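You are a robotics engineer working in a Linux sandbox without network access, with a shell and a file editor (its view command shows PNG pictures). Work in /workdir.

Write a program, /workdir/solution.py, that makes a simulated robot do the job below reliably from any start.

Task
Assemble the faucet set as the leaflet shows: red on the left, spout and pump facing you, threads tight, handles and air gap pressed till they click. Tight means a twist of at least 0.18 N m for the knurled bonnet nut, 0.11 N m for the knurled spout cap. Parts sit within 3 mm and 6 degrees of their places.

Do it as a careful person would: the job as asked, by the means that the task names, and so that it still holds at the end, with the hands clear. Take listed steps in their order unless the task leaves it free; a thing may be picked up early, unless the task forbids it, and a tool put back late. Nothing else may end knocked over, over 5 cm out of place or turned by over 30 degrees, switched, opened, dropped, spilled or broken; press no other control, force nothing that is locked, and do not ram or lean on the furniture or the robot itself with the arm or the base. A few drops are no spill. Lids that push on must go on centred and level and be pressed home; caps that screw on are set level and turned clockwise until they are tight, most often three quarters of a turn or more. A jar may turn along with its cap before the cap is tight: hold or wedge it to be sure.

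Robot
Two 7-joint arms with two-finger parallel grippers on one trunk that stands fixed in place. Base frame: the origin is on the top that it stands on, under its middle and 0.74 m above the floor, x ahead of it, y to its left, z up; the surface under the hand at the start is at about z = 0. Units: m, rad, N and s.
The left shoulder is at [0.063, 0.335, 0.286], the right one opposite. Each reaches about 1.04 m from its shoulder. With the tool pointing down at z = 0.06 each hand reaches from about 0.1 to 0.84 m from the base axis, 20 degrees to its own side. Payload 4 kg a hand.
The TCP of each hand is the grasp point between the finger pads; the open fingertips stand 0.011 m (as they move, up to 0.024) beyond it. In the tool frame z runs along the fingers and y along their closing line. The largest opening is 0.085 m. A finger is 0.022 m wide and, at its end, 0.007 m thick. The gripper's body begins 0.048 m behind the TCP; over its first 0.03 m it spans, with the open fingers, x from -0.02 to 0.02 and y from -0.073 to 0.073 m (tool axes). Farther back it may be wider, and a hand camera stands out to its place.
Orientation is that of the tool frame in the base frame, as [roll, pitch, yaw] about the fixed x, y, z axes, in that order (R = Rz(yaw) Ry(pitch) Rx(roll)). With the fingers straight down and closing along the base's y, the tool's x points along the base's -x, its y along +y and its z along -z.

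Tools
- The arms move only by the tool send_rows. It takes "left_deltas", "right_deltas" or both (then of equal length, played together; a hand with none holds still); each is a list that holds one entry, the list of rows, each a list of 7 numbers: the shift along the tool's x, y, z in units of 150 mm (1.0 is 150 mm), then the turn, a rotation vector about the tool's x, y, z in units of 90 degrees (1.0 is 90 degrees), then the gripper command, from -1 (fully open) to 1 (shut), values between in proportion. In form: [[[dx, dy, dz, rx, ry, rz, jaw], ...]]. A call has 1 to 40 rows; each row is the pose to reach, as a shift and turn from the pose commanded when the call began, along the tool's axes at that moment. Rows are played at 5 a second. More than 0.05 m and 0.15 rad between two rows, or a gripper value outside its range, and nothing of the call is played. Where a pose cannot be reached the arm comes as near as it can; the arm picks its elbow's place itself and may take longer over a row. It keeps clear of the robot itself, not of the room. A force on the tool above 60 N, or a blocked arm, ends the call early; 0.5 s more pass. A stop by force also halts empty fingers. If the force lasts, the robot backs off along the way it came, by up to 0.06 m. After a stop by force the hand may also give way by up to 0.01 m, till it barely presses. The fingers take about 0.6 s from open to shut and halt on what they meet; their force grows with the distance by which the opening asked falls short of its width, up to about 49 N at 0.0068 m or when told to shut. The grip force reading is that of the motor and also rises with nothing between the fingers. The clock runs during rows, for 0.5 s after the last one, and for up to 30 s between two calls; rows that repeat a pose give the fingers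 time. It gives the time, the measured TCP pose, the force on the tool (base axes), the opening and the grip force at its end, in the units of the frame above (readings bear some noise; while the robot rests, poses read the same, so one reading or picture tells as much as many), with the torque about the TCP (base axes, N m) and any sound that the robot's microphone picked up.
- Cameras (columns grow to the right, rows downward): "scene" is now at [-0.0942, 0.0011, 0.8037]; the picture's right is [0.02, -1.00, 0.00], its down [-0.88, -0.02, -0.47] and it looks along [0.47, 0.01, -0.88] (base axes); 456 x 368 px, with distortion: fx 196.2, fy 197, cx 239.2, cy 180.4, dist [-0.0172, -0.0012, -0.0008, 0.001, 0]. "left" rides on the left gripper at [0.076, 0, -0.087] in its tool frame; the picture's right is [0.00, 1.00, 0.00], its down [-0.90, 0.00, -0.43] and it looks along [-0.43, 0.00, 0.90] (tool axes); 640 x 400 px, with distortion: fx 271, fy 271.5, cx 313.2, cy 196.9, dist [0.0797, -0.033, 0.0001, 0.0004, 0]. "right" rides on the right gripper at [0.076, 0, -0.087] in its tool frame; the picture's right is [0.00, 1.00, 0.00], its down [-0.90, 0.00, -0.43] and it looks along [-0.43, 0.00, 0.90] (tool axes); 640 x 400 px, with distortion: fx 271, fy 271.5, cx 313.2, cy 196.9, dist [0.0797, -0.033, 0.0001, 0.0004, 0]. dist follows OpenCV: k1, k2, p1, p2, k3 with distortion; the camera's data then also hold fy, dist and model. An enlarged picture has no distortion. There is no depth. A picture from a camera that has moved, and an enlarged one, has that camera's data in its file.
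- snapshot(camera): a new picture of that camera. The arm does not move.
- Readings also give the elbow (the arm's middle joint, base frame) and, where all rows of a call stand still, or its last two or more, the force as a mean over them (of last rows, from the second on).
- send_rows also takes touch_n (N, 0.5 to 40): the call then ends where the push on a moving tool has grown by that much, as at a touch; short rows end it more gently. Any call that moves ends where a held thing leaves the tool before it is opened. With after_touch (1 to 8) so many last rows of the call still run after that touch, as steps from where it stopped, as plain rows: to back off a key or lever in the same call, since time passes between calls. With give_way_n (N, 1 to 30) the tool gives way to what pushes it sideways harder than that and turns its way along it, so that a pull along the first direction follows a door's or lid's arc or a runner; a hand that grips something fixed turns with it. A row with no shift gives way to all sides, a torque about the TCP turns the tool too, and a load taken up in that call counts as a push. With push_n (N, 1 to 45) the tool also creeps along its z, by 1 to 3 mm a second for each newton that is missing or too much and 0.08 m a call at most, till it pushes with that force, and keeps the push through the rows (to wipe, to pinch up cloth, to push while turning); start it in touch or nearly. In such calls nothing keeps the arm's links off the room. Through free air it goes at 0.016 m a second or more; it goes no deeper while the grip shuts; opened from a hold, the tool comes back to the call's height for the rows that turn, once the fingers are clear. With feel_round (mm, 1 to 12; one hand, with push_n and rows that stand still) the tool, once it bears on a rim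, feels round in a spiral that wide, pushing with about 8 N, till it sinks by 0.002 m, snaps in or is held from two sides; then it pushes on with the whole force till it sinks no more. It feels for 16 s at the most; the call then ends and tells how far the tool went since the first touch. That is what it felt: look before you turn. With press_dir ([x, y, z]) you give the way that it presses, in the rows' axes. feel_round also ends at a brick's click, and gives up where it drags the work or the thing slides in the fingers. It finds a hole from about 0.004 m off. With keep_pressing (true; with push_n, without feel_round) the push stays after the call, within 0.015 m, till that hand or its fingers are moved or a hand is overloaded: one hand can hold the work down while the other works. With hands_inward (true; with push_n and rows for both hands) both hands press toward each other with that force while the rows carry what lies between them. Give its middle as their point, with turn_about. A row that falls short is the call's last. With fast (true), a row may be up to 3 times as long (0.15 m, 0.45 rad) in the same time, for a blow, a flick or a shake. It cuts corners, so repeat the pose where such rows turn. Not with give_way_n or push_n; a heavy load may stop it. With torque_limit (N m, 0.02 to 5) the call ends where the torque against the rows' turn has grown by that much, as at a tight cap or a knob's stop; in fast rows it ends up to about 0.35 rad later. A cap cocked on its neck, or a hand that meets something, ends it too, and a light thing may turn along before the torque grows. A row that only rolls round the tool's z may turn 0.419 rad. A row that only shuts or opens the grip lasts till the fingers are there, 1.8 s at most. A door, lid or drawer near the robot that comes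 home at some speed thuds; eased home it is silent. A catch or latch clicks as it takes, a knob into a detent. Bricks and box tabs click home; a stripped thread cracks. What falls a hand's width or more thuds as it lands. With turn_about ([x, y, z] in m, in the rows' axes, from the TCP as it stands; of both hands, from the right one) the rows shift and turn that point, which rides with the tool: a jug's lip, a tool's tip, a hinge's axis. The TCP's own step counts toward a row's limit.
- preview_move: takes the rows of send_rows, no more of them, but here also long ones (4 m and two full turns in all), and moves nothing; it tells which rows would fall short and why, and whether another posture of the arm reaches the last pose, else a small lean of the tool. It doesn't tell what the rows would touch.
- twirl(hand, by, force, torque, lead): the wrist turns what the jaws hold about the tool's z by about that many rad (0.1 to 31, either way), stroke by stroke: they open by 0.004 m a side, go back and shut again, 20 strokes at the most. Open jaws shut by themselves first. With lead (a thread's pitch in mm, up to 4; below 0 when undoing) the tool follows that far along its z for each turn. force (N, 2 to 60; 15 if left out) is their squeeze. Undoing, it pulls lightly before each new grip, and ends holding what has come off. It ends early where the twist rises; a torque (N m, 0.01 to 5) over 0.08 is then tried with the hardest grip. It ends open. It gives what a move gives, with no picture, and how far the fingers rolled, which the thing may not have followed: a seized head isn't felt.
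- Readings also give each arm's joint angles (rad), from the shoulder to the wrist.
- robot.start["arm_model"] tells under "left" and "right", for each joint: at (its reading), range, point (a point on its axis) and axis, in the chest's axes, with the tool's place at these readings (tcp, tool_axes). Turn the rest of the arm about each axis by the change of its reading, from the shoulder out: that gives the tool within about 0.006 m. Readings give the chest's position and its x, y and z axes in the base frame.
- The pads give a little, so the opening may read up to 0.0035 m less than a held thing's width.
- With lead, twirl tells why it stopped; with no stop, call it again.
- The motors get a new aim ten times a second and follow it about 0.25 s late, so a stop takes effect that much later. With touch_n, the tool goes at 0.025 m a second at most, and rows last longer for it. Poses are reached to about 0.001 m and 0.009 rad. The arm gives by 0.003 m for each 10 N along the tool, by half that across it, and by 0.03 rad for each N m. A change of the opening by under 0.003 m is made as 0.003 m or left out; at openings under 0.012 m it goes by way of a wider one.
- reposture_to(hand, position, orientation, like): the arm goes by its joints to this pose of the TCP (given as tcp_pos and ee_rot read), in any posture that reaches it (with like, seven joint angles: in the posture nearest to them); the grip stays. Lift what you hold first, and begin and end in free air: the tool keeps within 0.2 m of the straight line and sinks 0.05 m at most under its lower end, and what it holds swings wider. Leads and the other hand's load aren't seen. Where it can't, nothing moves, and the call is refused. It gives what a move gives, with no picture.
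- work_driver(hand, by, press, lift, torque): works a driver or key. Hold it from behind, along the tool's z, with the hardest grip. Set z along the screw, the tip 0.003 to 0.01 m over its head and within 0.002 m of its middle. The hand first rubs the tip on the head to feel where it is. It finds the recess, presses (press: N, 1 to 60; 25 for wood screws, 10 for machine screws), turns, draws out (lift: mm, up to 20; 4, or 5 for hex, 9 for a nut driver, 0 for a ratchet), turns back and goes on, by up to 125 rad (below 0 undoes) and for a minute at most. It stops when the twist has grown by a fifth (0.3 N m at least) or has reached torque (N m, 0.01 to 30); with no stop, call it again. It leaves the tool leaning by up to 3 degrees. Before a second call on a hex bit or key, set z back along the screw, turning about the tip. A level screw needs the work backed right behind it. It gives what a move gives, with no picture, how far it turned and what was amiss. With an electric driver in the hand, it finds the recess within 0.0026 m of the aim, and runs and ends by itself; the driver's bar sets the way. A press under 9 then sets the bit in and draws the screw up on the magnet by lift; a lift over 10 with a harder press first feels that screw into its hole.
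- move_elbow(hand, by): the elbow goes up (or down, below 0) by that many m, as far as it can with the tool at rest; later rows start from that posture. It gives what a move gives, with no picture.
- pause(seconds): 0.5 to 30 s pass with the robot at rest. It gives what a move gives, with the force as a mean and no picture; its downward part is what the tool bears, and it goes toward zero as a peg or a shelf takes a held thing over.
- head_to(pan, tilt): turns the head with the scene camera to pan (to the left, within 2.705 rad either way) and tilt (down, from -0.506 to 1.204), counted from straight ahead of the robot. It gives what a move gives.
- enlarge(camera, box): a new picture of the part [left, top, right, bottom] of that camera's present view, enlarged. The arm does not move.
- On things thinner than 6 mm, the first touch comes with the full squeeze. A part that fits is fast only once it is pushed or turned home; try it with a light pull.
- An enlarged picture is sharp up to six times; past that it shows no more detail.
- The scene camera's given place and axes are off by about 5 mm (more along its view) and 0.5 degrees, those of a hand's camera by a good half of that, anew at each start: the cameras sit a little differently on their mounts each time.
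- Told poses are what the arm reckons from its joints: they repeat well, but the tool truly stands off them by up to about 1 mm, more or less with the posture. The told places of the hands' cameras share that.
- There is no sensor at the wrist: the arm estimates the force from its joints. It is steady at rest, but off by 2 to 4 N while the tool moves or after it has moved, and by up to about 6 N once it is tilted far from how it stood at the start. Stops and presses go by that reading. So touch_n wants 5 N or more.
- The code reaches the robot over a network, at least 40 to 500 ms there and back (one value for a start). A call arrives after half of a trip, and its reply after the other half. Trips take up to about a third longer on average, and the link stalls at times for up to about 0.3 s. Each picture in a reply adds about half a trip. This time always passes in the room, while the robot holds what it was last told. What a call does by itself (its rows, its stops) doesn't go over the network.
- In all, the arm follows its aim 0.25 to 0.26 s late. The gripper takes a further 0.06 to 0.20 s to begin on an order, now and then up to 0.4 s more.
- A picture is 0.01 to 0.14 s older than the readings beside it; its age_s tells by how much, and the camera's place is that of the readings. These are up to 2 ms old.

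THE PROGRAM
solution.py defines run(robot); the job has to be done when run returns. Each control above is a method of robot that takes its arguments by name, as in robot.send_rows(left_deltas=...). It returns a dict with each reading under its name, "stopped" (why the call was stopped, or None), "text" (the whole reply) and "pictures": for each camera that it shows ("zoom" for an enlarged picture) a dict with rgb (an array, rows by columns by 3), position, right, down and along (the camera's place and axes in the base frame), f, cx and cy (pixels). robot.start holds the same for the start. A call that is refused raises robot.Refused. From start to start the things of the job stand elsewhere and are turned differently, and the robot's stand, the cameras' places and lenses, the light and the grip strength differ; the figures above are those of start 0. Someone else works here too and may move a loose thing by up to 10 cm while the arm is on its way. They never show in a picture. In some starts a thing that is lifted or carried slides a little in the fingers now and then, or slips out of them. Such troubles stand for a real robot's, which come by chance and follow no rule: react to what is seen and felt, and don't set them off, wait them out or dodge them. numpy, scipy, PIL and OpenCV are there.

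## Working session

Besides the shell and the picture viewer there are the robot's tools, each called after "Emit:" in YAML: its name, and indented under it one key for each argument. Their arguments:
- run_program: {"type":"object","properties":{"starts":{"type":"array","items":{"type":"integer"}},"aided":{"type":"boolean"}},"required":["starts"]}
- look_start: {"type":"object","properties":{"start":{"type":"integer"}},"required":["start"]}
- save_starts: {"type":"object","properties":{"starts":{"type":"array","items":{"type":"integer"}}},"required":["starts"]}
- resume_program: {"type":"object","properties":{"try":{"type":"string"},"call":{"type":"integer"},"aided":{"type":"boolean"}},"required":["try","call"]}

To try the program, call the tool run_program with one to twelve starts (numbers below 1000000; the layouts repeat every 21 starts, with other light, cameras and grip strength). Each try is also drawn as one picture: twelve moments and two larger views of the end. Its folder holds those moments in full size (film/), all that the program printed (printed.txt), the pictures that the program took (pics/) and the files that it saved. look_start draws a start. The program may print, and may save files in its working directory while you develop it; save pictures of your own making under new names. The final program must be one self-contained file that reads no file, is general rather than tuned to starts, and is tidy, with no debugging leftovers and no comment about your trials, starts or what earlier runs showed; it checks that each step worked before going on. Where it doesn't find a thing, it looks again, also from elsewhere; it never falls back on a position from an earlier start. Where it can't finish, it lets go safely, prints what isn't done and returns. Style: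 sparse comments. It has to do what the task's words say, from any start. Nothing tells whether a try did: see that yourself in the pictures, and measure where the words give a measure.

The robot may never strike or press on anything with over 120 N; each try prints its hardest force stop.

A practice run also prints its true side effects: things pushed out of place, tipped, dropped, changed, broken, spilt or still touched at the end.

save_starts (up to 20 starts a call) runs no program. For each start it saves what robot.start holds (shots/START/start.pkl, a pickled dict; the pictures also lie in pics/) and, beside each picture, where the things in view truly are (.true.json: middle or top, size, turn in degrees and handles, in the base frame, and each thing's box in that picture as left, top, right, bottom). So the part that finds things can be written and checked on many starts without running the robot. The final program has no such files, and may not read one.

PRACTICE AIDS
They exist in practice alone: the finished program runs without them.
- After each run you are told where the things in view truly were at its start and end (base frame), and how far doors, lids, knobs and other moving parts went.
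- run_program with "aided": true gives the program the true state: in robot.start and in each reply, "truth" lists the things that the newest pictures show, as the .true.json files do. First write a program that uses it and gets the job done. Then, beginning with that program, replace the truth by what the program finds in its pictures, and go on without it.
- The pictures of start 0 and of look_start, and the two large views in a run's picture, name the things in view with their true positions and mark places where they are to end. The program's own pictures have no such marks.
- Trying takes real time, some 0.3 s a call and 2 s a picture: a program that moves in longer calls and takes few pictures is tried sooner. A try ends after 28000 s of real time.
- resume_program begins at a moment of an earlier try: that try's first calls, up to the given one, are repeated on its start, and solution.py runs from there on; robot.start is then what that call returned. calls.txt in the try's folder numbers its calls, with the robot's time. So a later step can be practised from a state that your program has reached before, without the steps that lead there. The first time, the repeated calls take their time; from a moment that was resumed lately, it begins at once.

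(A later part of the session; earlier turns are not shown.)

```bash
cd /workdir; cat src/10_geom.py src/20_shapes.py src/25_parts.py
```

```text
"""Assembles the kitchen faucet set in the order of its leaflet."""
import contextlib
import dataclasses
import functools
import itertools
import re

import cv2
import numpy as np
from scipy import ndimage
from scipy.optimize import least_squares
from scipy.spatial import cKDTree
from scipy.spatial.transform import Rotation

MM = 0.001
DEG = np.pi / 180
EX, EY, EZ = np.eye(3)


class Trouble(Exception):
    """A step did not work out and may be tried again."""


class Lost(Trouble):
    """The part is no longer in the fingers."""


# ---------------------------------------------------------------- poses

def unit(v):
    return v / np.maximum(np.linalg.norm(v, axis=-1, keepdims=True), 1e-12)


def wrap(a, period=2 * np.pi):
    return (a + period / 2) % period - period / 2


def pose(p=(0, 0, 0), R=np.eye(3)):
    T = np.eye(4)
    T[:3, :3], T[:3, 3] = R, p
    return T


def shift(x=0.0, y=0.0, z=0.0):
    return pose((x, y, z))


def turn(axis, angle=1.0):
    return pose(R=cv2.Rodrigues(np.asarray(axis, float) * angle)[0])


def inv(T):
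    return pose(-T[:3, 3] @ T[:3, :3], T[:3, :3].T)


def apply(T, points):
    return np.asarray(points) @ T[:3, :3].T + T[:3, 3]


def rotvec(T):
    return Rotation.from_matrix(T[:3, :3]).as_rotvec()


def about(point, T):
    return pose(point) @ T @ pose(-np.asarray(point))


def gap(A, B):
    D = inv(A) @ B
    return np.linalg.norm(D[:3, 3]), np.linalg.norm(rotvec(D))


def near(A, B, far, angle):
    return np.less(gap(A, B), (far, angle)).all()


def blend(A, B, t):
    D = inv(A) @ B
    return A @ pose(D[:3, 3] * t) @ turn(rotvec(D), t)


def yaw_of(T):
    return np.arctan2(T[1, 0], T[0, 0])


def lean_of(T):
    return np.arccos(np.clip(T[2, 2], -1, 1))


def at_height(T, z):
    return shift(z=z - T[2, 3]) @ T


def box_around(points, half):
    corners = np.array(list(itertools.product((-1, 1), repeat=3))) * half
    return (np.reshape(points, (-1, 1, 3)) + corners).reshape(-1, 3)


def downward(yaw=0.0, tilt=0.0):
    """Fingers down, the camera toward yaw; tilt leans the wrist to the camera's side."""
    return turn(EZ, yaw) @ turn(EY, tilt) @ turn(EX, np.pi)


# ---------------------------------------------------------------- shapes (drawn in mm)

WOOD, GREY, BRASS, RED, BLUE, GREEN, CHROME, ANY = range(8)


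def circle(radius, step):
    a = np.linspace(0, 2 * np.pi, max(8, int(2 * np.pi * radius / step)), endpoint=False)
    return np.column_stack([np.cos(a), np.sin(a), 0 * a])


def pointing(origin, direction):
    z = unit(np.asarray(direction, float))
    x = unit(np.cross(EY if abs(z[1]) < 0.9 else EX, z))
    return pose(np.asarray(origin) * MM, np.column_stack([x, np.cross(z, x), z]))


class Shape:
    """A surface as points (place, normal, curl, finish) and creases (place, two normals)."""

    def __init__(self, step=0.8):
        self.step, self.skin, self.creases = step, np.zeros((0, 10)), np.zeros((0, 9))
        self.dome = None        # points on a polished top that is round about the origin

    def add(self, T, points, *vectors, finish=None):
        columns = [apply(T, points * MM)] + [np.broadcast_to(v, points.shape) @ T[:3, :3].T for v in vectors]
        if finish is None:
            self.creases = np.vstack([self.creases, np.hstack(columns)])
        else:
            self.skin = np.vstack([self.skin, np.column_stack(columns + [np.full(len(points), finish)])])

    def sweep(self, finish, profile, T, rim):
        """Sweeps a profile of (offset, height), listed with the solid on its left, round a rim."""
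        profile = np.array(profile, float)
        normals = unit(np.diff(profile, axis=0)[:, ::-1] * [1, -1])
        for i, (a, b, n) in enumerate(zip(profile, profile[1:], normals)):
            count = int(np.ceil(np.linalg.norm(b - a) / self.step))
            for r, z in a + np.outer((np.arange(count) + 0.5) / count, b - a):
                points, out = rim(r)
                self.add(T, points + EZ * z, out * n[0] + EZ * n[1],
                         (np.roll(out, 1, 0) - out) * n[0] / 2, finish=finish)
            m = normals[i - 1]
            if (i or np.array_equal(a, profile[-1])) and m @ n < 0.85:
                points, out = rim(a[0])
                self.add(T, points + EZ * a[1], out * n[0] + EZ * n[1], out * m[0] + EZ * m[1])
        return self

    def lathe(self, finish, profile, T=pose()):
        return self.sweep(finish, profile, T, lambda r: (circle(r, self.step) * r, circle(r, self.step)))

    def seam(self, radius, height, slope=0):
        """A line that shows all round a wall or, with a slope, on a top."""
        out = circle(radius, self.step)
        self.add(pose(), out * radius + EZ * height, unit(out + EZ * 30 * slope), unit(out + EZ * (60 * slope + 0.01)))
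        return self

    def tube(self, finish, path, radius):
        path = np.array([(x, 0, z) for x, z in path], float)
        for a, b in zip(path, path[1:]):
            self.lathe(finish, [(radius, 0), (radius, np.linalg.norm(b - a))], pointing(a, b - a))
        return self

    def block(self, finish, middle, half, low, high, corner=0.0, bevel=0.1, holes=()):
        """An upright block with rounded corners, a bevelled top and holes of (x, y, radius)."""
        T, inner = shift(middle[0] * MM, middle[1] * MM), np.array(half) - corner
        grid = np.stack(np.meshgrid(*[np.linspace(-h, h, int(2 * h / self.step) + 2) for h in half], 0), -1)
        grid = grid.reshape(-1, 3)
        keep = np.linalg.norm(np.maximum(np.abs(grid[:, :2]) - inner, 0), axis=1) <= max(corner - bevel, 0) + 1e-6
        for x, y, r in holes:
            keep &= np.hypot(grid[:, 0] - x, grid[:, 1] - y) > r
            self.lathe(finish, [(r + 0.1, high), (r, high), (r, high - 3)], T @ shift(x * MM, y * MM))
        self.add(T, grid[keep] + EZ * high, EZ, 0, finish=finish)
        ends = np.array([(1, 1, 0), (-1, 1, 0), (-1, -1, 0), (1, -1, 0)]) * [*inner, 0]
        points, out = [], []
        for i in range(4):
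            count = int(np.linalg.norm(ends[i] - ends[i - 1]) / self.step) + 2
            bend = np.linspace(0, 1, int(1.6 * corner / self.step))
            points += [*np.linspace(ends[i - 1], ends[i], count), *[ends[i]] * len(bend)]
            out += [(np.cos(a), np.sin(a), 0) for a in np.pi / 2 * (i + np.r_[np.zeros(count), bend])]
        points, out = np.array(points), np.array(out)
        profile = [(corner - 0.1, low), (corner, low), (corner, high - bevel), (corner - bevel, high), (corner - bevel - 0.1, high)]
        profile = profile if bevel > 0.1 else profile[:2] + [(corner, high), profile[-1]]
        return self.sweep(finish, profile, T, lambda r: (points + out * r, out))

    def joined(self, other, rise):
        """One shape of this and the other, raised by so much."""
        both = Shape(self.step)
        both.skin = np.vstack([self.skin, other.skin + np.eye(10)[2] * rise])
        both.creases = np.vstack([self.creases, other.creases + np.eye(9)[2] * rise])
        return both

    @functools.cache
    def hull(self, cell=0.003):
        return thin(self.skin[:, :3], cell)

    def standing(self, T, height=0.0):
        """The pose T, raised or lowered until the shape's lowest point is at the height."""
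        return shift(z=height - apply(T, np.vstack([self.skin[:, :3], self.creases[:, :3]]))[:, 2].min()) @ T


def thin(points, cell):
    return points[np.unique(np.round(points / cell), axis=0, return_index=True)[1]]


def tip_reach(width):
    """How far the fingertips stand beyond the TCP at this opening."""
    return np.sqrt(0.0575 ** 2 - (width / 2 - 0.0055) ** 2) - 0.0328


def by_millimetre(build):
    cached = functools.cache(build)
    return lambda width: cached(int(np.clip(round(width / MM), 0, 85)) * MM)


def finger_blocks(width):
    """Pad, pad holder and link of a finger, each as half width, thickness, back end and front end."""
    tip = tip_reach(width) / MM
    return [(11, 7, tip - 37, tip), (9, 13, tip - 33, tip - 7), (19, 32, -50, tip - 33)]


@by_millimetre
def finger_shape(width):
    shape = Shape(2)
    for (half, thick, low, high), side in itertools.product(finger_blocks(width), (-1, 1)):
        shape.block(ANY, (0, side * (width / MM + thick) / 2), (half, thick / 2), low, high)
    return shape


def pad_shape(width):
    """The edges of the finger pads that the hand's camera sees."""
    tip, shape = tip_reach(width) / MM, Shape()
    for side in (-1, 1):
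        y = side * (width / 2 / MM + np.array([-0.07, 1.42, 6.54]))
        lines = [((10.8, at, tip - 34), (10.8, at, tip - 4), EX, EY) for at in y]
        lines += [((10.8, y[1], z), (10.8, y[2], z), EX, EZ) for z in (tip - 3.2, tip - 37.1)]
        lines += [((-10.8, y[0], tip - 34), (-10.8, y[0], tip - 5), EX, -side * EY),
                  ((-7, y[0], tip), (7, y[0], tip), EZ, -side * EY)]
        for a, b, *normals in lines:
            shape.add(pose(), np.linspace(a, b, 24), *normals)
    return shape


@by_millimetre
def hand_points(width):
    """Points on the hand, its camera and the wrist, with 3 mm to spare behind the fingers."""
    body = Shape(8).block(ANY, (0, 0), (23, 67 + width / MM / 10), -100, -43)
    body.block(ANY, (-7, 0), (51, 42), -150, -76, 20).block(ANY, (70, 0), (32, 20), -125, -73)
    body.lathe(ANY, [(48, -330), (48, -150)])
    return np.vstack([finger_shape(width).hull(0.004), body.hull(0.01)])


@functools.cache
def limb_shape(length):
    return Shape(8).lathe(ANY, [(0, -50), (68, -50), (68, length + 50), (0, length + 50)])


def cartridge_shape(colour):
    shape = Shape().lathe(colour, [(0, 0), (9.4, 0), (10, 0.6), (10, 25.3), (13.5, 25.3), (13.5, 29.4), (7, 29.4)])
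    return shape.lathe(ANY, [(7, 29.4), (7, 40.8), (5.5, 42.4), (4.35, 42.4), (4.35, 62.4), (3.2, 63.6), (0, 63.6)])


def handle_shape(colour):
    shape = Shape().lathe(CHROME, [(0, 22), (22, 22), (22, 0), (25, 0), (24.3, 27), (20.5, 33), (11.4, 41),
                                   (10.5, 47), (11.9, 52), (11.9, 64.3), (9, 67.3), (7.4, 67.3)])
    for d in (EX, EY, -EX, -EY):
        shape.lathe(CHROME, [(4.1, 11.5), (5.4, 28.2), (4.7, 29), (0, 29)], pointing(EZ * 58.5, d))
    return shape.lathe(colour, [(7.4, 67.3), (0, 67.6)]).seam(7.4, 67.3, 1)


def spout_shape():
    shape = Shape().lathe(CHROME, [(12.8, 0), (19, 0), (19, 63.6), (18.4, 64.2), (12.8, 64.2), (12.8, 0)])
    shape.lathe(CHROME, [(10.6, 0), (10.6, 8), (9, 9)], pointing((16, 0, 33.2), (1, 0, 0.17)))
    shape.lathe(CHROME, [(0, 0), (10.5, 0), (10.5, 15), (9, 15)], shift(0.17, 0, 0.046))
    return shape.tube(CHROME, [(24.7, 34.7), (38, 37.4), (58, 43.3), (77.5, 52.3), (97, 63), (116.5, 72.4), (136, 79.1),
                               (153, 82.3), (162, 81.3), (168, 77), (170, 70), (170, 61)], 9)


def pump_shape():
    shape = Shape().lathe(GREY, [(0, 0), (3, 0), (3, 45), (5, 45), (7.1, 47), (7.1, 75)])
    shape.lathe(CHROME, [(7.1, 75), (13, 75), (13, 107), (11.3, 109), (0, 109)])
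    return shape.tube(CHROME, [(13, 100.5), (49, 101.2), (57, 100.5), (63, 97.5), (67.5, 93.3)], 3.5)


def nut_shape():
    return Shape().lathe(BRASS, [(16.8, 0), (20.25, 0), (20.25, 17.3), (19.8, 18), (7.5, 18), (7.5, 14), (8.5, 13),
                                 (15.8, 13), (15.8, 1), (16.8, 0)]).seam(20.25, 13.5)


def plate_shape():
    return Shape(1.2).block(CHROME, (0, 0), (130, 28), 0, 20, 12, 1, [(-100, 0, 17), (0, 0, 13.5), (100, 0, 17)])


def spout_cap_shape():
    shape = Shape().lathe(CHROME, [(0, 10), (5, 10), (5, 1.3), (6.3, 0), (18.3, 0), (18.3, 10.7), (17.3, 16), (16.7, 17),
                                   (11.7, 21.6), (0, 24)]).seam(18.3, 10.7, 0.003)
    shape.dome = shape.skin[shape.skin[:, 2] > 0.0125, :3]
    return shape


def gap_cap_shape():
    return Shape().lathe(GREEN, [(0, 13), (14.4, 13), (14.4, 1), (15.4, 0), (17.4, 0), (17.4, 15.8), (15.5, 17.8),
                                 (0, 17.8)]).seam(17.4, 13)


def cover_shape():
    return Shape().lathe(CHROME, [(0, 40), (18.5, 40), (18.5, 1), (19.5, 0), (21.5, 0), (21.5, 43), (18.6, 46), (0, 46)]
                         ).seam(21.5, 39.7)


def collar_shape():
    return Shape().lathe(CHROME, [(7.5, 0), (12.6, 0), (12.6, 18), (19.9, 18), (19.9, 35.2), (19.3, 36), (9.5, 36),
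                                  (7.5, 34), (7.5, 0)])


def valve_shape():
    """The valve body and the air gap, about the foot of the spout's post."""
    shape = Shape().block(BRASS, (0, 0), (14, 114), 87, 92, 3, 3)
    for y in (-0.1, 0.1):
        shape.lathe(BRASS, [(14.8, 92), (14.8, 109.5), (15.4, 110), (15.4, 118.2), (14.5, 119), (11.9, 119),
                            (10.6, 117.5), (10.6, 94), (0, 94)], shift(y=y))
    shape.lathe(BRASS, [(12.3, 92), (12.3, 165), (9.5, 168), (4.8, 168), (4.8, 178), (3.7, 179), (0, 179)])
    shape.seam(12.3, 115).seam(12.3, 154.5)
    return shape.lathe(GREY, [(20, 84), (20, 87), (14, 87), (14, 117), (12, 119), (0, 119)], shift(y=-0.178))


def deck_shape():
    return Shape(2).block(GREY, (0, 0), (60, 220), 64, 84, holes=[(0, 178, 13.5)])


def jig_shape():
    """The deck's feet and the holders that are screwed to the bench beside it."""
    shape = Shape(2).lathe(WOOD, [(11, 10), (11, 35), (0, 35)], shift(0.155, -0.385))
    for middle, half, high in [((-35, 285), (22, 22), 12), ((-35, -285), (22, 22), 12), ((0, 385), (27, 27), 20),
                               ((135, 385), (20, 20), 78), ((155, -385), (30, 30), 10),
                               ((0, 120), (56, 19), 64), ((0, -160), (56, 19), 64)]:
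        shape.block(WOOD, middle, half, 0, high)
    return shape


# ---------------------------------------------------------------- parts

@dataclasses.dataclass
class Hold:
    """Where the pads may take a part: they close along the frame's y, with their tips between z = 0 and height."""
    frame: np.ndarray
    width: float
    height: float
    most_tilt: float = 180
    cost: float = 0.0
    seats: bool = True
    depth: float = 0.0          # if set, how far the corners of slanting pads reach past the frame's z

    def grips(self):
        for tilt in np.arange(-self.most_tilt, self.most_tilt + 1, 15) * DEG:
            side, down = abs(np.sin(tilt)), abs(np.cos(tilt))
            beyond = 4 * side if down > 0.4 else min(8.0, self.width / 2 - 1)
            beyond = (self.depth - 11 * down) / side if self.depth and side > 0.6 else beyond
            z = 11 * side + beyond * down if down > 0.4 or self.height >= 22 else self.height / 2
            z = z if np.cos(tilt) > -0.1 else self.height - z
            for flip in (0, np.pi):
                tool = shift(z=z * MM) @ downward(flip, tilt) @ shift(z=beyond * MM - tip_reach(self.width * MM))
                yield Grip(self.frame @ tool, self.width * MM, self.cost + 1.5 * tilt ** 2, self.seats)


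@dataclasses.dataclass
class Grip:
    tool: np.ndarray
    width: float
    cost: float
    seats: bool


@dataclasses.dataclass(eq=False)
class Part:
    name: str
    shape: Shape
    place: tuple                # y and z of its foot on the deck
    entry: float                # how far above its place it begins to go on
    holds: list
    rests: list                 # the tips and spins with which it can lie
    usual: int = 1              # how many of those are to be expected unless it has fallen
    order: int = 0              # of its symmetry; 0 if it is round
    facing: float = 0.0
    torque: float = 0.0
    clicks: bool = False
    sinks: float = 0.0          # from how far above its place it slides home by itself
    nestle: float = 0.0         # how far the open fingers move up along it, to close right under what juts out
    stands_off: float = 0.0     # how far above its place it stays until it is turned or pressed home
    stands: tuple = ()          # its poses in a holder
    hooks: tuple = ()           # holes that a fingertip can drag it by
    socket: 'Part' = None       # a loose part that it stands in
    pose: np.ndarray = None
    fitted: bool = False
    handled: bool = False       # it may no longer lie as it was put out
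    last: np.ndarray = None     # where it was before it went missing
    refuted: tuple = ()         # places where it was wrongly thought to be
    pushes: tuple = ()          # where it lay when it was pushed, and which way

    def lose(self, refute=False):
        if self.pose is not None:
            self.refuted += (self.pose[:3, 3],) * refute
            self.pose, self.last, self.handled = None, self.middle, True

    def points(self, cell=0.003):
        return apply(self.pose, self.shape.hull(cell))

    @property
    def middle(self):
        return self.points().mean(0)

    @property
    def plain(self):
        """Whether it is round and all chrome, and so easily taken for another such part."""
        return not self.order and (self.shape.skin[:, 9] == CHROME).all()

    @property
    def twins(self):
        count = self.order or 24
        return [turn(EZ, 2 * np.pi * i / count) for i in range(count)]

    def resting(self, rest):
        """Its pose when it lies so, with its middle over the origin."""
        R = turn(EX, rest[0] * DEG) @ turn(EZ, rest[1] * DEG)
        return self.shape.standing(pose(-apply(R, self.shape.hull(0.001).mean(0))) @ R)

    def settled(self, T, height):
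        """The rest that the part comes to from T."""
        ups = [(turn(EX, tip * DEG) @ turn(EZ, spin * DEG) @ S)[2, :3] for tip, spin in self.rests for S in self.twins]
        up = T[:3, :3] @ max(ups, key=lambda up: up @ T[2, :3])
        tip = turn(unit(np.cross(up, EZ)), np.arccos(min(up[2], 1)))
        return self.shape.standing(about(apply(T, self.shape.hull().mean(0)), tip) @ T, height)

    def yaws(self, T):
        """The turns about the vertical that make the part at T look different."""
        level = abs(T[2, 2]) > 0.98
        if level and not self.order:
            return [0.0]
        span = 2 * np.pi / (self.order if level else 1)
        radius = np.linalg.norm(apply(T, self.shape.hull())[:, :2].std(0))
        return np.linspace(0, span, int(span * radius / 0.003) + 1, endpoint=False)

    def grips(self):
        found = [grip for hold in self.holds for grip in hold.grips()]
        return [grip for grip in found if (self.order or grip.tool[1, 1] < 0.5) and self.clears(grip)]

    def clears(self, grip):
        """Whether the hand touches the part with its pads alone."""
        x, y, z = apply(inv(grip.tool), self.shape.hull(0.0015)).T / MM
        out = np.abs(y) - grip.width / 2 / MM
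        fingers = [(np.abs(x) < half + 1) & (out > 1) & (out < thick + 5) & (z > low) & (z < high + 1.5)
                   for half, thick, low, high in finger_blocks(grip.width)]
        return not np.any(fingers) and z[np.abs(x) < 26].min() > -42 and z.min() > -70


def hold(z, width, height, x=0.0, yaw=0.0, **options):
    return Hold(shift(x * MM, 0, z * MM) @ turn(EZ, yaw * DEG), width, height, **options)


def sideways(frame, width):
    """Holds on a tube along the frame's x, for a part that lies on its side."""
    return [Hold(frame @ turn(EX, a) @ shift(z=-0.004), width, 8, 30, 1, False) for a in (np.pi / 2, -np.pi / 2)]


def endwise(length):
    """A hold on both ends of a part that lies on its side."""
    return Hold(shift(z=length / 2 * MM) @ turn(EX, np.pi / 2) @ shift(z=-0.004), length, 0, 0, 2, False)


def catalogue():
    """The parts in the leaflet's order."""
    tumbles = [(0, 0), (180, 0), (90, 0)]
    sides = [('hot', RED, 100), ('cold', BLUE, -100)]
    nut = nut_shape()
    parts = [Part(f'{name} cartridge', cartridge_shape(colour), (y, 93.7), 25.3,
                  [hold(31.5, 14, 10, most_tilt=30), hold(45, 9, 19, most_tilt=90, cost=0.5),
                   hold(0, 20, 22, most_tilt=135, seats=False), endwise(63.6)],
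                  [(0, 0), (82, 0), (105, 0)]) for name, colour, y in sides]
    parts.append(Part('deck plate', plate_shape(), (0, 84), 95,
                      [hold(3, 56, 17, x, most_tilt=30, cost=c) for x, c in ((42, 0), (62, 0.6))]
                      + [hold(3, 56, 14, x, cost=c, seats=False) for x, c in ((0, 0), (50, 0.5), (100, 2))],
                      [(0, 0)], order=2, facing=np.pi / 2, sinks=12, hooks=[(-0.1, 0, 0), (0.1, 0, 0)]))
    parts += [Part(f'{name} bonnet nut', nut, (y, 111), 46.3, [hold(3, 40.5, 12), endwise(18)], tumbles,
                   torque=0.27, stands_off=4.5) for name, _, y in sides]
    parts.append(Part('spout', spout_shape(), (0, 104), 75,
                      [hold(49, 38, 22, yaw=90, most_tilt=60), hold(29, 18, 20, 55, most_tilt=30, cost=5),
                       *sideways(shift(0.055, 0, 0.0424) @ turn(EY, -0.33), 18)],
                      [(90, -3), (-90, 3), (-16, 90)], usual=0, order=1, facing=np.pi,
                      stands=[shift(z=0.012) @ turn(EY, 3 * DEG)]))
    parts.append(Part('spout cap', spout_cap_shape(), (0, 169), 10, [hold(2, 36.5, 14), endwise(24)], tumbles,
                      torque=0.18, stands_off=5))
    parts += [Part(f'{name} handle', handle_shape(colour), (y, 105), 52.3,
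                   [hold(8, 49, 18, yaw=45), hold(49, 58, 18, most_tilt=45, cost=1.5), endwise(67.6),
                    *[hold(2, 49, 24, yaw=yaw, cost=2, seats=False) for yaw in (0, 22, 45, 68)],
                    *[Hold(pointing((17, 0, 58.5), EX) @ turn(EZ, yaw * DEG), 10.5, 12, 60, 4, False)
                      for yaw in (0, 45, 90, 135)]],
                   [(0, 0), (180, 0), (90, 45)], order=4, clicks=True, stands_off=3) for name, colour, y in sides]
    parts.append(Part('air gap cap', gap_cap_shape(), (-178, 106), 13, [hold(3, 35, 12), endwise(17.8)], tumbles,
                      clicks=True, stands_off=3))
    collar = Part('pump collar', collar_shape(), (178, 66), 18,
                  [hold(21, 40, 12), hold(2, 25, 12, cost=1, seats=False), endwise(36)], tumbles + [(69, 0)], sinks=6)
    parts.append(collar)
    parts.append(Part('air gap cover', cover_shape(), (-178, 88), 36, [hold(20, 43, 23), endwise(46)], tumbles,
                      clicks=True, stands_off=3))
    # Only the highest of these holds sets the pump down without a drop.
    crosswise = [hold(z, width, 22, yaw=90 + spin, most_tilt=90, cost=cost, seats=not cost, depth=5 * (not cost))
                 for z, width, cost in ((73, 26, 0), (68, 26, 0.3), (50, 14, 1)) for spin in (-7.5, 7.5)]
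    parts.append(Part('soap pump', pump_shape(), (178, 27), 75,
                      [*[hold(84, 26, 24, yaw=yaw, most_tilt=30, cost=abs(yaw) / 100) for yaw in (0, 30, -30)],
                       hold(95, 7, 9, 38, most_tilt=30, cost=5), *crosswise, *sideways(shift(0.032, 0, 0.101), 7)],
                      [(90, -7.5), (-90, 7.5)], usual=2, order=1, facing=np.pi, sinks=7, nestle=2.5,
                      stands=[shift(z=0.003)], socket=collar))
    return parts
```

```bash
cd /workdir; cat src/30_vision.py
```

```text
# ---------------------------------------------------------------- vision

def ramp(x, zero, one):
    return np.clip((x - zero) / (one - zero), 0, 1)


def tones(rgb):
    """Lightness, warmth and greenness, on a log scale."""
    r, g, b = cv2.split(np.log(cv2.GaussianBlur(rgb.astype(np.float32), (0, 0), 0.9) + 6))
    return np.dstack([(r + g + b) / 3, r - b, g - (r + b) / 2])


def eye_of(picture):
    return pose(picture['position'], np.column_stack([picture[k] for k in ('right', 'down', 'along')]))


def bench_tone(picture):
    """The warmth and greenness of the bench: the commonest among the warmer pixels."""
    tone = tones(picture['rgb'])[::3, ::3, 1:].reshape(-1, 2)
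    tone = tone[tone[:, 0] > np.percentile(tone[:, 0], 90) - 0.2]
    return np.median(tone, axis=0)


def sample(image, uv):
    return cv2.remap(image, uv.astype(np.float32), None, cv2.INTER_LINEAR, borderMode=cv2.BORDER_REPLICATE)


class View:
    """An undistorted picture with its camera's pose."""

    def __init__(self, picture, eye, wood):
        self.eye, self.f, self.centre = eye, picture['f'], np.array([picture['cx'], picture['cy']])
        self.tones = tones(picture['rgb'])
        self.size = np.array(self.tones.shape[1::-1])
        tone = self.tones[..., 1:] - wood
        bench = (np.abs(tone) < (0.15, 0.035)).all(2)
        if bench.mean() > 0.15:
            tone -= np.median(tone[bench], axis=0)
        warm, green = tone[..., 0], tone[..., 1]
        self.colours = {GREEN: ramp(green, 0.1, 0.25) * ramp(warm, 0.0, -0.2), BLUE: ramp(warm, -0.46, -0.68),
                        RED: ramp(green, -0.12, -0.25) * ramp(warm, -0.1, 0.1),
                        BRASS: ramp(warm + 3 * green, 0.28, 0.5) * ramp(warm, 0.0, 0.15)}
        vivid = np.max(list(self.colours.values()), axis=0)
        self.colours[GREY] = ramp(warm + 1.5 * green, -0.12, -0.26) * (1 - vivid)
        self.colours[WOOD] = 1 - np.maximum(vivid, self.colours[GREY])
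        # Glare washes brass out to the hue of the bench, but leaves it lighter.
        around = ndimage.median_filter(self.tones[::16, ::16, 0], 13, mode='reflect')
        glare = ramp(self.tones[..., 0] - cv2.resize(around, tuple(self.size)), 0.14, 0.26)
        self.colours[BRASS] = np.maximum(self.colours[BRASS], glare * ramp(warm + 3 * green, -0.05, 0.1))
        self.front = self.robot = self.depths([])

    def project(self, points):
        p = apply(inv(self.eye), points)
        z = np.maximum(p[..., 2], 0.01)
        return self.centre + self.f * p[..., :2] / z[..., None], z

    def keep_new(self, earlier):
        """Takes all that an earlier view from the same place shows alike for bare bench."""
        uv = np.stack(np.meshgrid(*map(np.arange, self.size)), -1)
        rays = np.dstack([(uv - self.centre) / self.f, np.ones(uv.shape[:2])]) @ self.eye[:3, :3].T
        uv = earlier.project(self.eye[:3, 3] + rays * self.eye[2, 3] / np.maximum(-rays[..., 2:], 0.1))[0]
        now, then = (tone - cv2.GaussianBlur(tone, (0, 0), 5) * np.float32([1, 0, 0])
                     for tone in (self.tones, sample(earlier.tones, uv)))
        now, around = now - np.median(now - then, axis=(0, 1)), np.ones((5, 5), np.uint8)
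        excess = (np.maximum(now - cv2.dilate(then, around), cv2.erode(then, around) - now) * [1, 1, 2]).max(2)
        new = cv2.morphologyEx(ramp(excess, 0.04, 0.09), cv2.MORPH_CLOSE, np.ones((15, 15), np.uint8))
        self.colours = {k: (colour * new + (k == WOOD) * (1 - new)).astype(np.float32) for k, colour in self.colours.items()}

    def footprint(self):
        """The middle and half size of a box round what it shows of the bench."""
        corners = (np.array([(0, 0), (1, 0), (0, 1), (1, 1)]) * self.size - self.centre) / self.f
        rays = unit(np.column_stack([corners, np.ones(4)])) @ self.eye[:3, :3].T
        ends = rays[:, :2] * self.eye[2, 3] / np.maximum(-rays[:, 2:], 0.6)
        ends = np.vstack([ends, 0.7 * ends]) + self.eye[:2, 3]
        return (ends.min(0) + ends.max(0)) / 2, np.ptp(ends, axis=0) / 2

    def pixels(self, points):
        """Rows and columns of the points, their depths, and which are in the picture."""
        uv, z = self.project(points)
        at = np.clip(np.round(uv), 0, self.size - 1).astype(int)
        return (at[..., 1], at[..., 0]), z, ((uv > 1) & (uv < self.size - 2)).all(-1) & (z > 0.02)

    def depths(self, things):
        """The depth picture of some shapes at their poses."""
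        front = np.full(self.size[::-1], 9, np.float32)
        for shape, T in things:
            if not self.pixels(apply(T, shape.hull(0.01)))[2].any():
                continue
            (v, u), z, inside = self.pixels(apply(T, shape.skin[:, :3]))
            if inside.any():
                layer = np.full_like(front, 9)
                np.minimum.at(layer, (v[inside], u[inside]), z[inside].astype(np.float32))
                k = 2 * int(0.6 * shape.step * MM * self.f / np.percentile(z[inside], 10) + 0.7) + 1
                front = np.minimum(front, cv2.erode(layer, np.ones((k, k), np.uint8)))
        return front

    def sees(self, points, front, slack=0.002):
        at, z, inside = self.pixels(points)
        return inside & (z < front[at] + slack)

    def edges(self, shape, T, front):
        """The shape's visible edge points, with their normals in the picture."""
        eye = apply(inv(T), self.eye[:3, 3])
        skin, fold = shape.skin, shape.creases
        ray = skin[:, :3] - eye
        rim = np.abs((skin[:, 3:6] * ray).sum(1)) < np.abs((skin[:, 6:9] * ray).sum(1))
        fold = fold[np.minimum(*[(fold[:, i:i + 3] * (fold[:, :3] - eye)).sum(1) for i in (3, 6)]) < 0]
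        points = apply(T, np.vstack([skin[rim, :3], fold[:, :3]]))
        out = unit(np.vstack([skin[rim, 3:6], fold[:, 3:6] + fold[:, 6:9]])) @ T[:3, :3].T
        along = unit(np.vstack([np.cross(skin[rim, 3:6], skin[rim, 6:9]), np.cross(fold[:, 3:6], fold[:, 6:9])]))
        lift = shape.step * MM + 1.5 * np.linalg.norm(eye) / self.f
        seen = self.sees(points + out * lift, front) & self.sees(points, self.front)
        points, along = points[seen], along[seen] @ T[:3, :3].T
        uv = self.project(points)[0]
        normals = unit(self.project(points + along * 1e-4)[0] - uv)[:, ::-1] * [1, -1]
        cell = max(2.0, 1.2 * MM * self.f / np.linalg.norm(eye))
        keep = np.unique(np.round(uv / cell) @ [1, 4096], return_index=True)[1]
        keep = keep[::len(keep) // 600 + 1]
        return points[keep], normals[keep]

    def profiles(self, points, normals, half):
        """How much of an edge there is along each normal, every half pixel."""
        line = self.project(points)[0][:, None] + np.arange(-half - 2, half + 2.1, 0.5)[:, None] * normals[:, None]
        side = normals[:, None, ::-1] * [1, -1]
        tone = sum(sample(self.tones, line + k * side) for k in (-1.5, 0, 1.5)) / 3
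        slope = np.linalg.norm((tone[:, 2:] - tone[:, :-2]) * [1, 1, 2], axis=2)[:, 3:-3]
        return slope / (slope + 0.02 + np.median(slope, axis=1, keepdims=True))

    def pulls(self, points, normals):
        """How a shift of each point moves it along its normal, in pixels for a metre."""
        uv, z = self.project(points)
        local = np.column_stack([normals, -(normals * (uv - self.centre)).sum(1) / self.f])
        return (local * self.f / z[:, None]) @ self.eye[:3, :3].T


def levers(points, pulls, frame):
    return np.hstack([pulls @ frame[:3, :3], np.cross(points - frame[:3, 3], pulls) @ frame[:3, :3]])


def twist(values):
    return pose(values[:3]) @ turn(values[3:6])


def consensus(profiles, slopes, mean):
    """The step, in units of its spread, that puts the most points on edges."""
    rng, middle = np.random.default_rng(0), profiles.shape[1] // 2
    rows, step, spread = np.arange(len(profiles)), np.zeros_like(mean), np.eye(len(mean))
    for _ in range(6):
        tries = rng.multivariate_normal(step, spread, 500)
        moves = 2 * tries @ slopes.T
        soft = ndimage.maximum_filter1d(profiles ** 2, 2 * int(0.25 * np.median(moves.std(0))) + 1, axis=1)
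        at = np.clip(np.round(moves).astype(int) + middle, 0, 2 * middle)
        merit = soft[rows, at].mean(1) - 0.002 * ((tries - mean) ** 2).sum(1)
        best = tries[np.argsort(-merit)[:30]]
        step, spread = best.mean(0), np.cov(best.T) + 0.1 * spread
    return step


def nearest_edges(profiles, expected):
    """The offset and strength of the edge nearest to each expected offset, in pixels."""
    left, mid, right = profiles[:, :-2], profiles[:, 1:-1], profiles[:, 2:]
    offsets = (np.arange(mid.shape[1]) - mid.shape[1] // 2 + (right - left) / (4 * mid - 2 * left - 2 * right + 1e-6)) / 2
    peak = (mid >= left) & (mid > right) & (mid > 0.25)
    best = np.argmin(np.where(peak, np.abs(offsets - expected[:, None]) / (mid + 0.01), np.inf), axis=1)
    rows = np.arange(len(best))
    return np.where(peak, offsets, 99)[rows, best], mid[rows, best]


def polish(profiles, slopes, mean, slack):
    step = np.zeros_like(mean)
    for factor in (3, 2.5, 2, 2, 1.5, 1.5, 1, 1, 1, 1):
        expected = slopes @ step
        offsets, strength = nearest_edges(profiles, expected)
        weights = 0.3 * (strength / slack / (1 + ((offsets - expected) / (factor * slack)) ** 2)) ** 2
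        step = np.linalg.solve(slopes.T @ (slopes * weights[:, None]) + np.eye(len(step)),
                               slopes.T @ (weights * offsets) + mean)
    return step


def align(view, observe, spread, rounds=(1, 0.4, 0, 0)):
    """Finds the values for which the edges that observe(values) gives lie on the picture's edges."""
    values = np.zeros(len(spread))
    for share in rounds:
        points, normals, slopes = observe(values)
        if len(points) < 10:
            break
        slopes = slopes * spread * (share or 1)
        if share:
            half = int(np.clip(2.5 * np.median(np.linalg.norm(slopes, axis=1)), 6, 60))
            values += consensus(view.profiles(points, normals, half), slopes, -values / spread / share) * spread * share
        else:
            slack = 0.6 + 0.08 * MM * view.f / view.project(points)[1]
            values += polish(view.profiles(points, normals, 8), slopes, -values / spread, slack) * spread
        values = np.clip(values, -3 * spread, 3 * spread)
    return values


def spreads(*values):
    """Spreads along and about x, y and z, from millimetres and degrees."""
    return np.array(values, float) * np.repeat([MM, DEG], 3)


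def fit(view, things, spread, frame, **options):
    """The small motion that makes the things fit the picture; its spread is in the frame's axes."""
    def motion(values):
        return frame @ twist(values) @ inv(frame)

    def observe(values):
        moved = [(shape, motion(values) @ T) for shape, T in things]
        front = view.depths(moved)
        points, normals = map(np.vstack, zip(*[view.edges(shape, T, front) for shape, T in moved]))
        return points, normals, levers(points, view.pulls(points, normals), frame @ pose(values[:3]))

    return motion(align(view, observe, spread, **options))


def evidence(view, things, play=0.3):
    """Which of the things' edge points the picture shows, give or take so many mm, and how strongly."""
    front = view.depths(things)
    points, normals = map(np.vstack, zip(*[view.edges(shape, T, front) for shape, T in things]))
    if len(points) < 10:
        return np.zeros((2, 1))
    offsets, strength = nearest_edges(view.profiles(points, normals, 8), np.zeros(len(points)))
    slack = 0.8 + play * MM * view.f / view.project(points)[1]
    return ramp(strength, 0.2, 0.45) * ramp(np.abs(offsets), 1.6 * slack, 0.8 * slack), strength


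def agreement(view, things, play=0.3):
    return evidence(view, things, play)[0].mean()


def colouring(view, shape, T):
    """How well the colours bear the shape out at T, and how much of it is in sight."""
    skin = shape.skin[::len(shape.skin) // 2500 + 1]
    points, normals = apply(T, skin[:, :3]), skin[:, 3:6] @ T[:3, :3].T
    ray = unit(points - view.eye[:3, 3])
    facing = -(normals * ray).sum(1)
    at, z, inside = view.pixels(points)
    bare = (facing > 0.1) & (~inside | (z < view.depths([(shape, T)])[at] + 0.004))
    seen = bare & inside & (z < view.front[at] + 0.002)
    if not seen.any():
        return 0.0, 0.0
    mirrors_sky = (ray + 2 * facing[:, None] * normals)[:, 2] > 0.45
    finish = np.where((skin[:, 9] == CHROME) & mirrors_sky, GREY, skin[:, 9])
    shares = [np.average(colour[at][here], weights=facing[here]) for k, colour in view.colours.items()
              if (here := seen & (finish == k)).sum() > 6]
    return np.prod(shares) ** (1 / len(shares)) if shares else 0.7, facing[seen].sum() / facing[bare].sum()


def gloss(view, shape, T):
    """How much the shape's dome looks like a mirror ball under a light from above."""
    points = apply(T, shape.dome)
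    normals, ray = unit(points - T[:3, 3]), unit(points - view.eye[:3, 3])
    facing = -(normals * ray).sum(1)
    seen = (facing > 0.3) & view.sees(points, view.front)
    lightness = view.tones[view.pixels(points[seen])[0]][:, 0]
    if seen.sum() < 30 or lightness.std() < 0.1:
        return 0.0
    lights = unit(EZ + np.vstack([0 * EZ] + [slant * circle(1, 0.7) for slant in (0.3, 0.6, 1)]))
    mirrored = (ray + 2 * facing[:, None] * normals)[seen]
    return ramp(np.corrcoef(lightness, np.exp(3 * lights @ mirrored.T))[0, 1:].max(), 0.55, 0.8)


class Match:
    """How well the view bears out a shape at a pose; its weight also counts how much of the view that explains."""

    def __init__(self, view, shape, T, trial):
        hits, strength = evidence(view, [(shape, T)])
        self.pose, self.trial, self.edge = T, trial, hits.mean()
        self.colour, self.share = colouring(view, shape, T)
        self.merit = self.edge * ramp(self.colour, -0.5, 0.5)
        self.weight = (np.mean(hits * strength) - 0.2) * np.sqrt(len(hits)) * ramp(self.colour, -0.5, 0.5)
        self.likeness, self.brass = self.edge, BRASS in shape.skin[:, 9]
        if shape.dome is not None and T[2, 2] > 0.9:
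            shine = gloss(view, shape, T)
            self.likeness, self.weight = 0.4 * self.edge + 0.6 * shine, self.weight + 4 * shine

    def plausible(self, edge=0.45):
        """The colour of brass says little, so its edges have to say more."""
        return self.edge > max(edge, 0.65 * self.brass) and self.colour > 0.25 and self.share > 0.08


def match(view, shape, trials, frame=None, favour=0.1, **options):
    """The best fit of a shape from trials of (pose, spread); the others have to beat the first by favour."""
    found = []
    for i, (start, spread) in enumerate(trials):
        centre = pose(apply(start, shape.hull().mean(0))) if frame is None else frame
        found.append(Match(view, shape, fit(view, [(shape, start)], spread, centre, **options) @ start, i))
        if found[-1].merit > (0.88 if i else 0.97 - favour):
            break
    return max(found, key=lambda seen: seen.merit + favour * (seen.trial == 0))


PLAN_CELL = 0.002


def stencil(shape, T):
    """Groups of points, as seen from above, that should and should not show a colour."""
    points, up = apply(T, shape.skin[:, :3]), shape.skin[:, 3:6] @ T[2, :3]
    order = np.argsort(-points[:, 2])
    cells = np.round(points[order, :2] / PLAN_CELL).astype(int)
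    corner = cells.min(0) - 6
    free = np.ones(cells.max(0) - corner + 7, bool)
    free[tuple((cells - corner).T)] = False
    top = order[np.unique(cells @ [1, 4096], return_index=True)[1]]
    top = top[(up[top] > 0.8) | (shape.skin[top, 9] != CHROME)]
    points, finish = points[top], np.where(shape.skin[top, 9] == CHROME, GREY, shape.skin[top, 9]).astype(int)
    away = ndimage.distance_transform_edt(free)
    ring = (np.argwhere((away > 1.9) & (away < 4)) + corner) * PLAN_CELL
    ring = np.column_stack([ring, points[cKDTree(points[:, :2]).query(ring)[1], 2]])
    rng = np.random.default_rng(0)
    groups = [(k, True, points[finish == k]) for k in np.unique(finish) if k != ANY and (finish == k).sum() > 5]
    groups.append((np.bincount(finish)[:ANY].argmax(), False, ring))
    return [(k, wanted, rng.permutation(p)[:int(np.clip(len(p) / 6, 20, 70))]) for k, wanted, p in groups]


class Plan:
    """The colours of a view, laid out on the bench for any height."""

    def __init__(self, view, middle, half):
        self.view, self.layers, self.pad = view, {}, 120
        self.count = (2 * np.array(half) / PLAN_CELL).astype(int)
        self.corner = np.array(middle[:2]) - half
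        axes = [c + PLAN_CELL * np.arange(-self.pad, n + self.pad) for c, n in zip(self.corner, self.count)]
        self.grid = np.stack(np.meshgrid(*axes, 0, indexing='ij'), -1)[:, :, 0].astype(np.float32)

    def layer(self, finish, level):
        if level not in self.layers:
            at, z, inside = self.view.pixels(self.grid + EZ * level * 0.008)
            self.layers[level] = at, inside & (z < self.view.front[at] + 0.012)
        if (finish, level) not in self.layers:
            at, seen = self.layers[level]
            self.layers[finish, level] = np.where(seen, self.view.colours[finish][at], np.float32(0.25))
        return self.layers[finish, level]

    def search(self, shape, T, yaws, count):
        """The likeliest poses that T takes by a turn about the vertical and a shift."""
        groups, best, which = stencil(shape, T), np.zeros(self.count), np.zeros(self.count)
        for yaw in yaws:
            score = np.ones(self.count, np.float32)
            for finish, wanted, points in groups:
                total = np.zeros(self.count, np.float32)
                cells = np.round(apply(turn(EZ, yaw), points) / (PLAN_CELL, PLAN_CELL, 0.008)).astype(int)
                for i, j, level in cells + (self.pad, self.pad, 0):
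                    total += self.layer(finish, level)[i:i + self.count[0], j:j + self.count[1]]
                total /= len(points)
                score *= total ** (1 / (len(groups) - 1)) if wanted else np.maximum(1 - total, 0)
            which[score > best] = yaw
            best = np.maximum(best, score)
        peaks = np.argwhere((best == ndimage.maximum_filter(best, 11)) & (best > 0.3))
        peaks = peaks[np.argsort(-best[tuple(peaks.T)])][:count]
        return [(best[i, j], shift(*self.corner + (i * PLAN_CELL, j * PLAN_CELL)) @ turn(EZ, which[i, j]) @ T)
                for i, j in peaks]
```

```bash
cd /workdir; cat src/40_arm.py
```

```text
# ---------------------------------------------------------------- arms

OPEN = 0.085


def spin(axis, angles):
    return Rotation.from_rotvec(np.multiply.outer(angles, axis)).as_matrix()


def zyz(R):
    """Both sets of z-y-z angles of each rotation."""
    a = np.stack([np.arctan2(R[:, 1, 2], R[:, 0, 2]), np.arccos(np.clip(R[:, 2, 2], -1, 1)),
                  np.arctan2(R[:, 2, 1], -R[:, 2, 0])], -1)
    return a, wrap(a * [1, -1, 1] + [np.pi, 0, np.pi])


class Linkage:
    """The arm as a ball joint, a hinge and a ball joint."""
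    SWIVELS = np.linspace(-1.2, 1.2, 13) + 0.01

    def __init__(self, model, chest):
        T, points, axes = pose(), [], []
        for point, axis, at in zip(model['point'], model['axis'], model['at']):
            points.append(apply(T, point))
            axes.append(T[:3, :3] @ axis)
            T = T @ about(point, turn(axis, -at))
        self.signs = np.sign(np.sum(axes, 1))
        self.shoulder = np.array([*points[0][:2], points[1][2]]) + chest
        self.lengths = np.diff([points[1][2], points[3][2], points[5][2], apply(T, model['tcp'])[2]])
        self.flange = T[:3, :3] @ np.transpose(model['tool_axes'])
        self.low, self.high = np.transpose(model['range'])

    def forward(self, q):
        """The tool's pose, and the places of shoulder, elbow and wrist."""
        R, points = np.eye(3), [self.shoulder]
        for i, angle in enumerate(q * self.signs):
            R = R @ turn(EY if i % 2 else EZ, angle)[:3, :3]
            if i % 2:
                points.append(points[-1] + R[:, 2] * self.lengths[i // 2])
        return pose(points[3], R @ self.flange), np.array(points[:3])

    def inverse(self, T, near=None, pull=0.1):
        """The easiest posture for a pose and its strain, or None."""
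        upper, fore, hand = self.lengths
        reach = T[:3, 3] - hand * T[:3, 2] - self.shoulder
        d = np.linalg.norm(reach)
        bend = np.arccos(np.clip((d * d - upper ** 2 - fore ** 2) / (2 * upper * fore), -1, 1))
        if not 0.3 < bend < self.high[3] - 0.06:
            return None, np.inf
        u = reach / d
        up = unit(EZ - u[2] * u)
        along = (d * d + upper ** 2 - fore ** 2) / (2 * d)
        out = np.outer(np.cos(self.SWIVELS), up) + np.outer(np.sin(self.SWIVELS), np.cross(u, up))
        z = (along * u + np.sqrt(upper ** 2 - along ** 2) * out) / upper
        y = np.cross(out, u)
        arm = np.stack([np.cross(y, z), y, z], -1)
        wrist = zyz((arm @ turn(EY, bend)[:3, :3]).transpose(0, 2, 1) @ T[:3, :3] @ self.flange.T)[0]
        q = np.vstack([np.column_stack([s, np.full(len(s), bend), wrist]) for s in zyz(arm)]) * self.signs
        room = np.minimum(q - self.low, self.high - q)
        strain = 4 * (np.maximum(0.5 - room, 0) ** 2).sum(1) + np.tile(self.SWIVELS ** 2, 2)
        strain += 0.1 * q[:, 2] ** 2 + 4 * np.maximum(0.5 - q[:, 5], 0) ** 2
        forearm = self.shoulder + np.linspace(upper * z, np.tile(reach, (len(z), 1)), 5)
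        for column, clear in (((0, 0), 0.125), (self.shoulder[:2] * [1, -1], 0.17)):
            strain += 300 * np.tile(np.maximum(clear - np.linalg.norm(forearm[..., :2] - column, axis=2).min(0), 0), 2)
        strain[np.delete(room, 3, 1).min(1) < 0.08] = np.inf
        best = np.argmin(strain if near is None else strain + pull * ((q - near) ** 2).sum(1))
        return (q[best], strain[best]) if np.isfinite(strain[best]) else (None, np.inf)


class Arm:
    def __init__(self, cell, name):
        start = cell.robot.start
        self.cell, self.name, self.side = cell, name, 1 if name == 'left' else -1
        self.links = Linkage(start['arm_model'][name], np.array(start['chest position']))
        self.aim, self.opening = self.pose, OPEN
        self.camera = inv(self.pose) @ eye_of(start['pictures'][name])
        self.load = None        # the part in the fingers
        self.held = pose()      # its pose in the tool's frame
        self.shown = None       # that pose as the camera last showed it

    def read(self, key):
        return np.array(self.cell.reading[f'{self.name}_{key}'])

    @property
    def pose(self):
        return pose(self.read('tcp_pos'), Rotation.from_euler('xyz', self.read('ee_rot')).as_matrix())

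    @property
    def joints(self):
        return self.read('joint angles')

    @property
    def width(self):
        return float(self.read('grip_width'))

    @property
    def force(self):
        return self.read('wrist_force')

    @property
    def limbs(self):
        """Its column, upper arm and forearm as shapes at their poses."""
        joints = np.vstack([self.links.shoulder * [1, 1, 0], self.links.forward(self.joints)[1]])
        return [(limb_shape(round(np.linalg.norm(b - a) / MM)), pointing(a / MM, b - a))
                for a, b in zip(joints, joints[1:])]

    def call(self, name, aim=None, **arguments):
        """Makes a call that moves the arm; tells whether it ran to its end."""
        reply = self.cell.call(name, **arguments)
        short = reply['stopped'] or 'out of reach' in reply['text']
        self.aim = self.pose if short or aim is None else aim
        if self.load and ('left the tool' in reply['text'] or self.width < 0.003):
            raise Lost('it slipped out of the fingers')
        return not short

    def rows(self, poses):
        """The poses as rows, with rotation vectors that run on smoothly past half a turn."""
        jaw, rows, last = float(np.clip(1 - 2 * self.opening / OPEN, -1, 1)), [], np.zeros(3)
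        for D in [inv(self.aim) @ T for T in poses]:
            r = rotvec(D)
            last = min(r, r - 2 * np.pi * unit(r), key=lambda r: np.linalg.norm(r - last))
            rows.append([*map(float, D[:3, 3] / 0.15), *map(float, last / (np.pi / 2)), jaw])
        return {self.name + '_deltas': [rows]}

    def reaches(self, poses):
        """Whether the way is in reach, but for a joint that begins at its end."""
        text = self.cell.call('preview_move', **self.rows(poses[::-1][::len(poses) // 40 + 1][::-1]))['text']
        return bool(re.search(r'every row is in reach|short: row 1(, 2)? \(row 1: joint', text))

    def play(self, poses, **options):
        for i in range(0, len(poses), 40):
            some = poses[i:i + 40]
            if not self.call('send_rows', None if 'push_n' in options else some[-1], **self.rows(some), **options):
                return False
        return True

    def line(self, *goals, step=0.04, swing=0.14, **options):
        poses, here = [], self.aim
        for goal in goals:
            far, angle = gap(here, goal)
            count = max(1, int(np.ceil(max(far / step, angle / swing))))
            poses += [blend(here, goal, (i + 1) / count) for i in range(count)]
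            here = goal
        return self.play(poses, **options)

    def go(self, *goals, **options):
        if not self.line(*goals, **options):
            raise Trouble('the hand could not get there')

    def feel(self, *goals, step=0.004, force=9):
        """Moves slowly through the goals; tells whether it got there without a touch."""
        return self.line(*goals, step=step, swing=0.03, touch_n=force)

    def push(self, force, rows=10, **options):
        self.play([self.aim] * rows, push_n=force, press_dir=(-self.aim[2, :3]).tolist(), **options)

    def jaws(self, opening):
        self.opening = opening
        self.play([self.aim])
        return self.width

    def jump(self, T, q):
        return self.call('reposture_to', T, hand=self.name, position=T[:3, 3].tolist(), like=q.tolist(),
                         orientation=Rotation.from_matrix(T[:3, :3]).as_euler('xyz').tolist())


class Cell:
    """The robot with its latest readings and its cameras."""

    def __init__(self, robot):
        self.robot, self.reading, self.clicked = robot, dict(robot.start), False
        self.arms = [Arm(self, 'left'), Arm(self, 'right')]
        self.lenses = robot.start['pictures']
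        self.wood = {name: bench_tone(picture) for name, picture in self.lenses.items()}

    def call(self, name, **arguments):
        try:
            reply = getattr(self.robot, name)(**arguments)
        except self.robot.Refused as refusal:
            reply = {'stopped': 'refused', 'text': str(refusal)}
        self.reading.update(reply)
        self.clicked |= 'snap' in reply['text']
        return reply

    def photograph(self, camera, eye, points):
        """An enlarged picture of the points, as far as the camera at eye has them in its field."""
        lens = self.lenses[camera]
        size = np.array(lens['rgb'].shape[1::-1])
        p = apply(inv(eye), points)
        uv = np.clip((lens['cx'], lens['cy']) + lens['f'] * p[:, :2] / np.maximum(p[:, 2:], 0.02), 0, size)
        half = size / 2 * np.clip(((np.ptp(uv, axis=0) + 12) / size).max(), 0.2, 1)
        middle = np.clip((uv.min(0) + uv.max(0)) / 2, half, size - half)
        box = np.round([*(middle - half), *(middle + half)]).astype(int).tolist()
        return self.call('enlarge', camera=camera, box=box)['pictures']['zoom']
```

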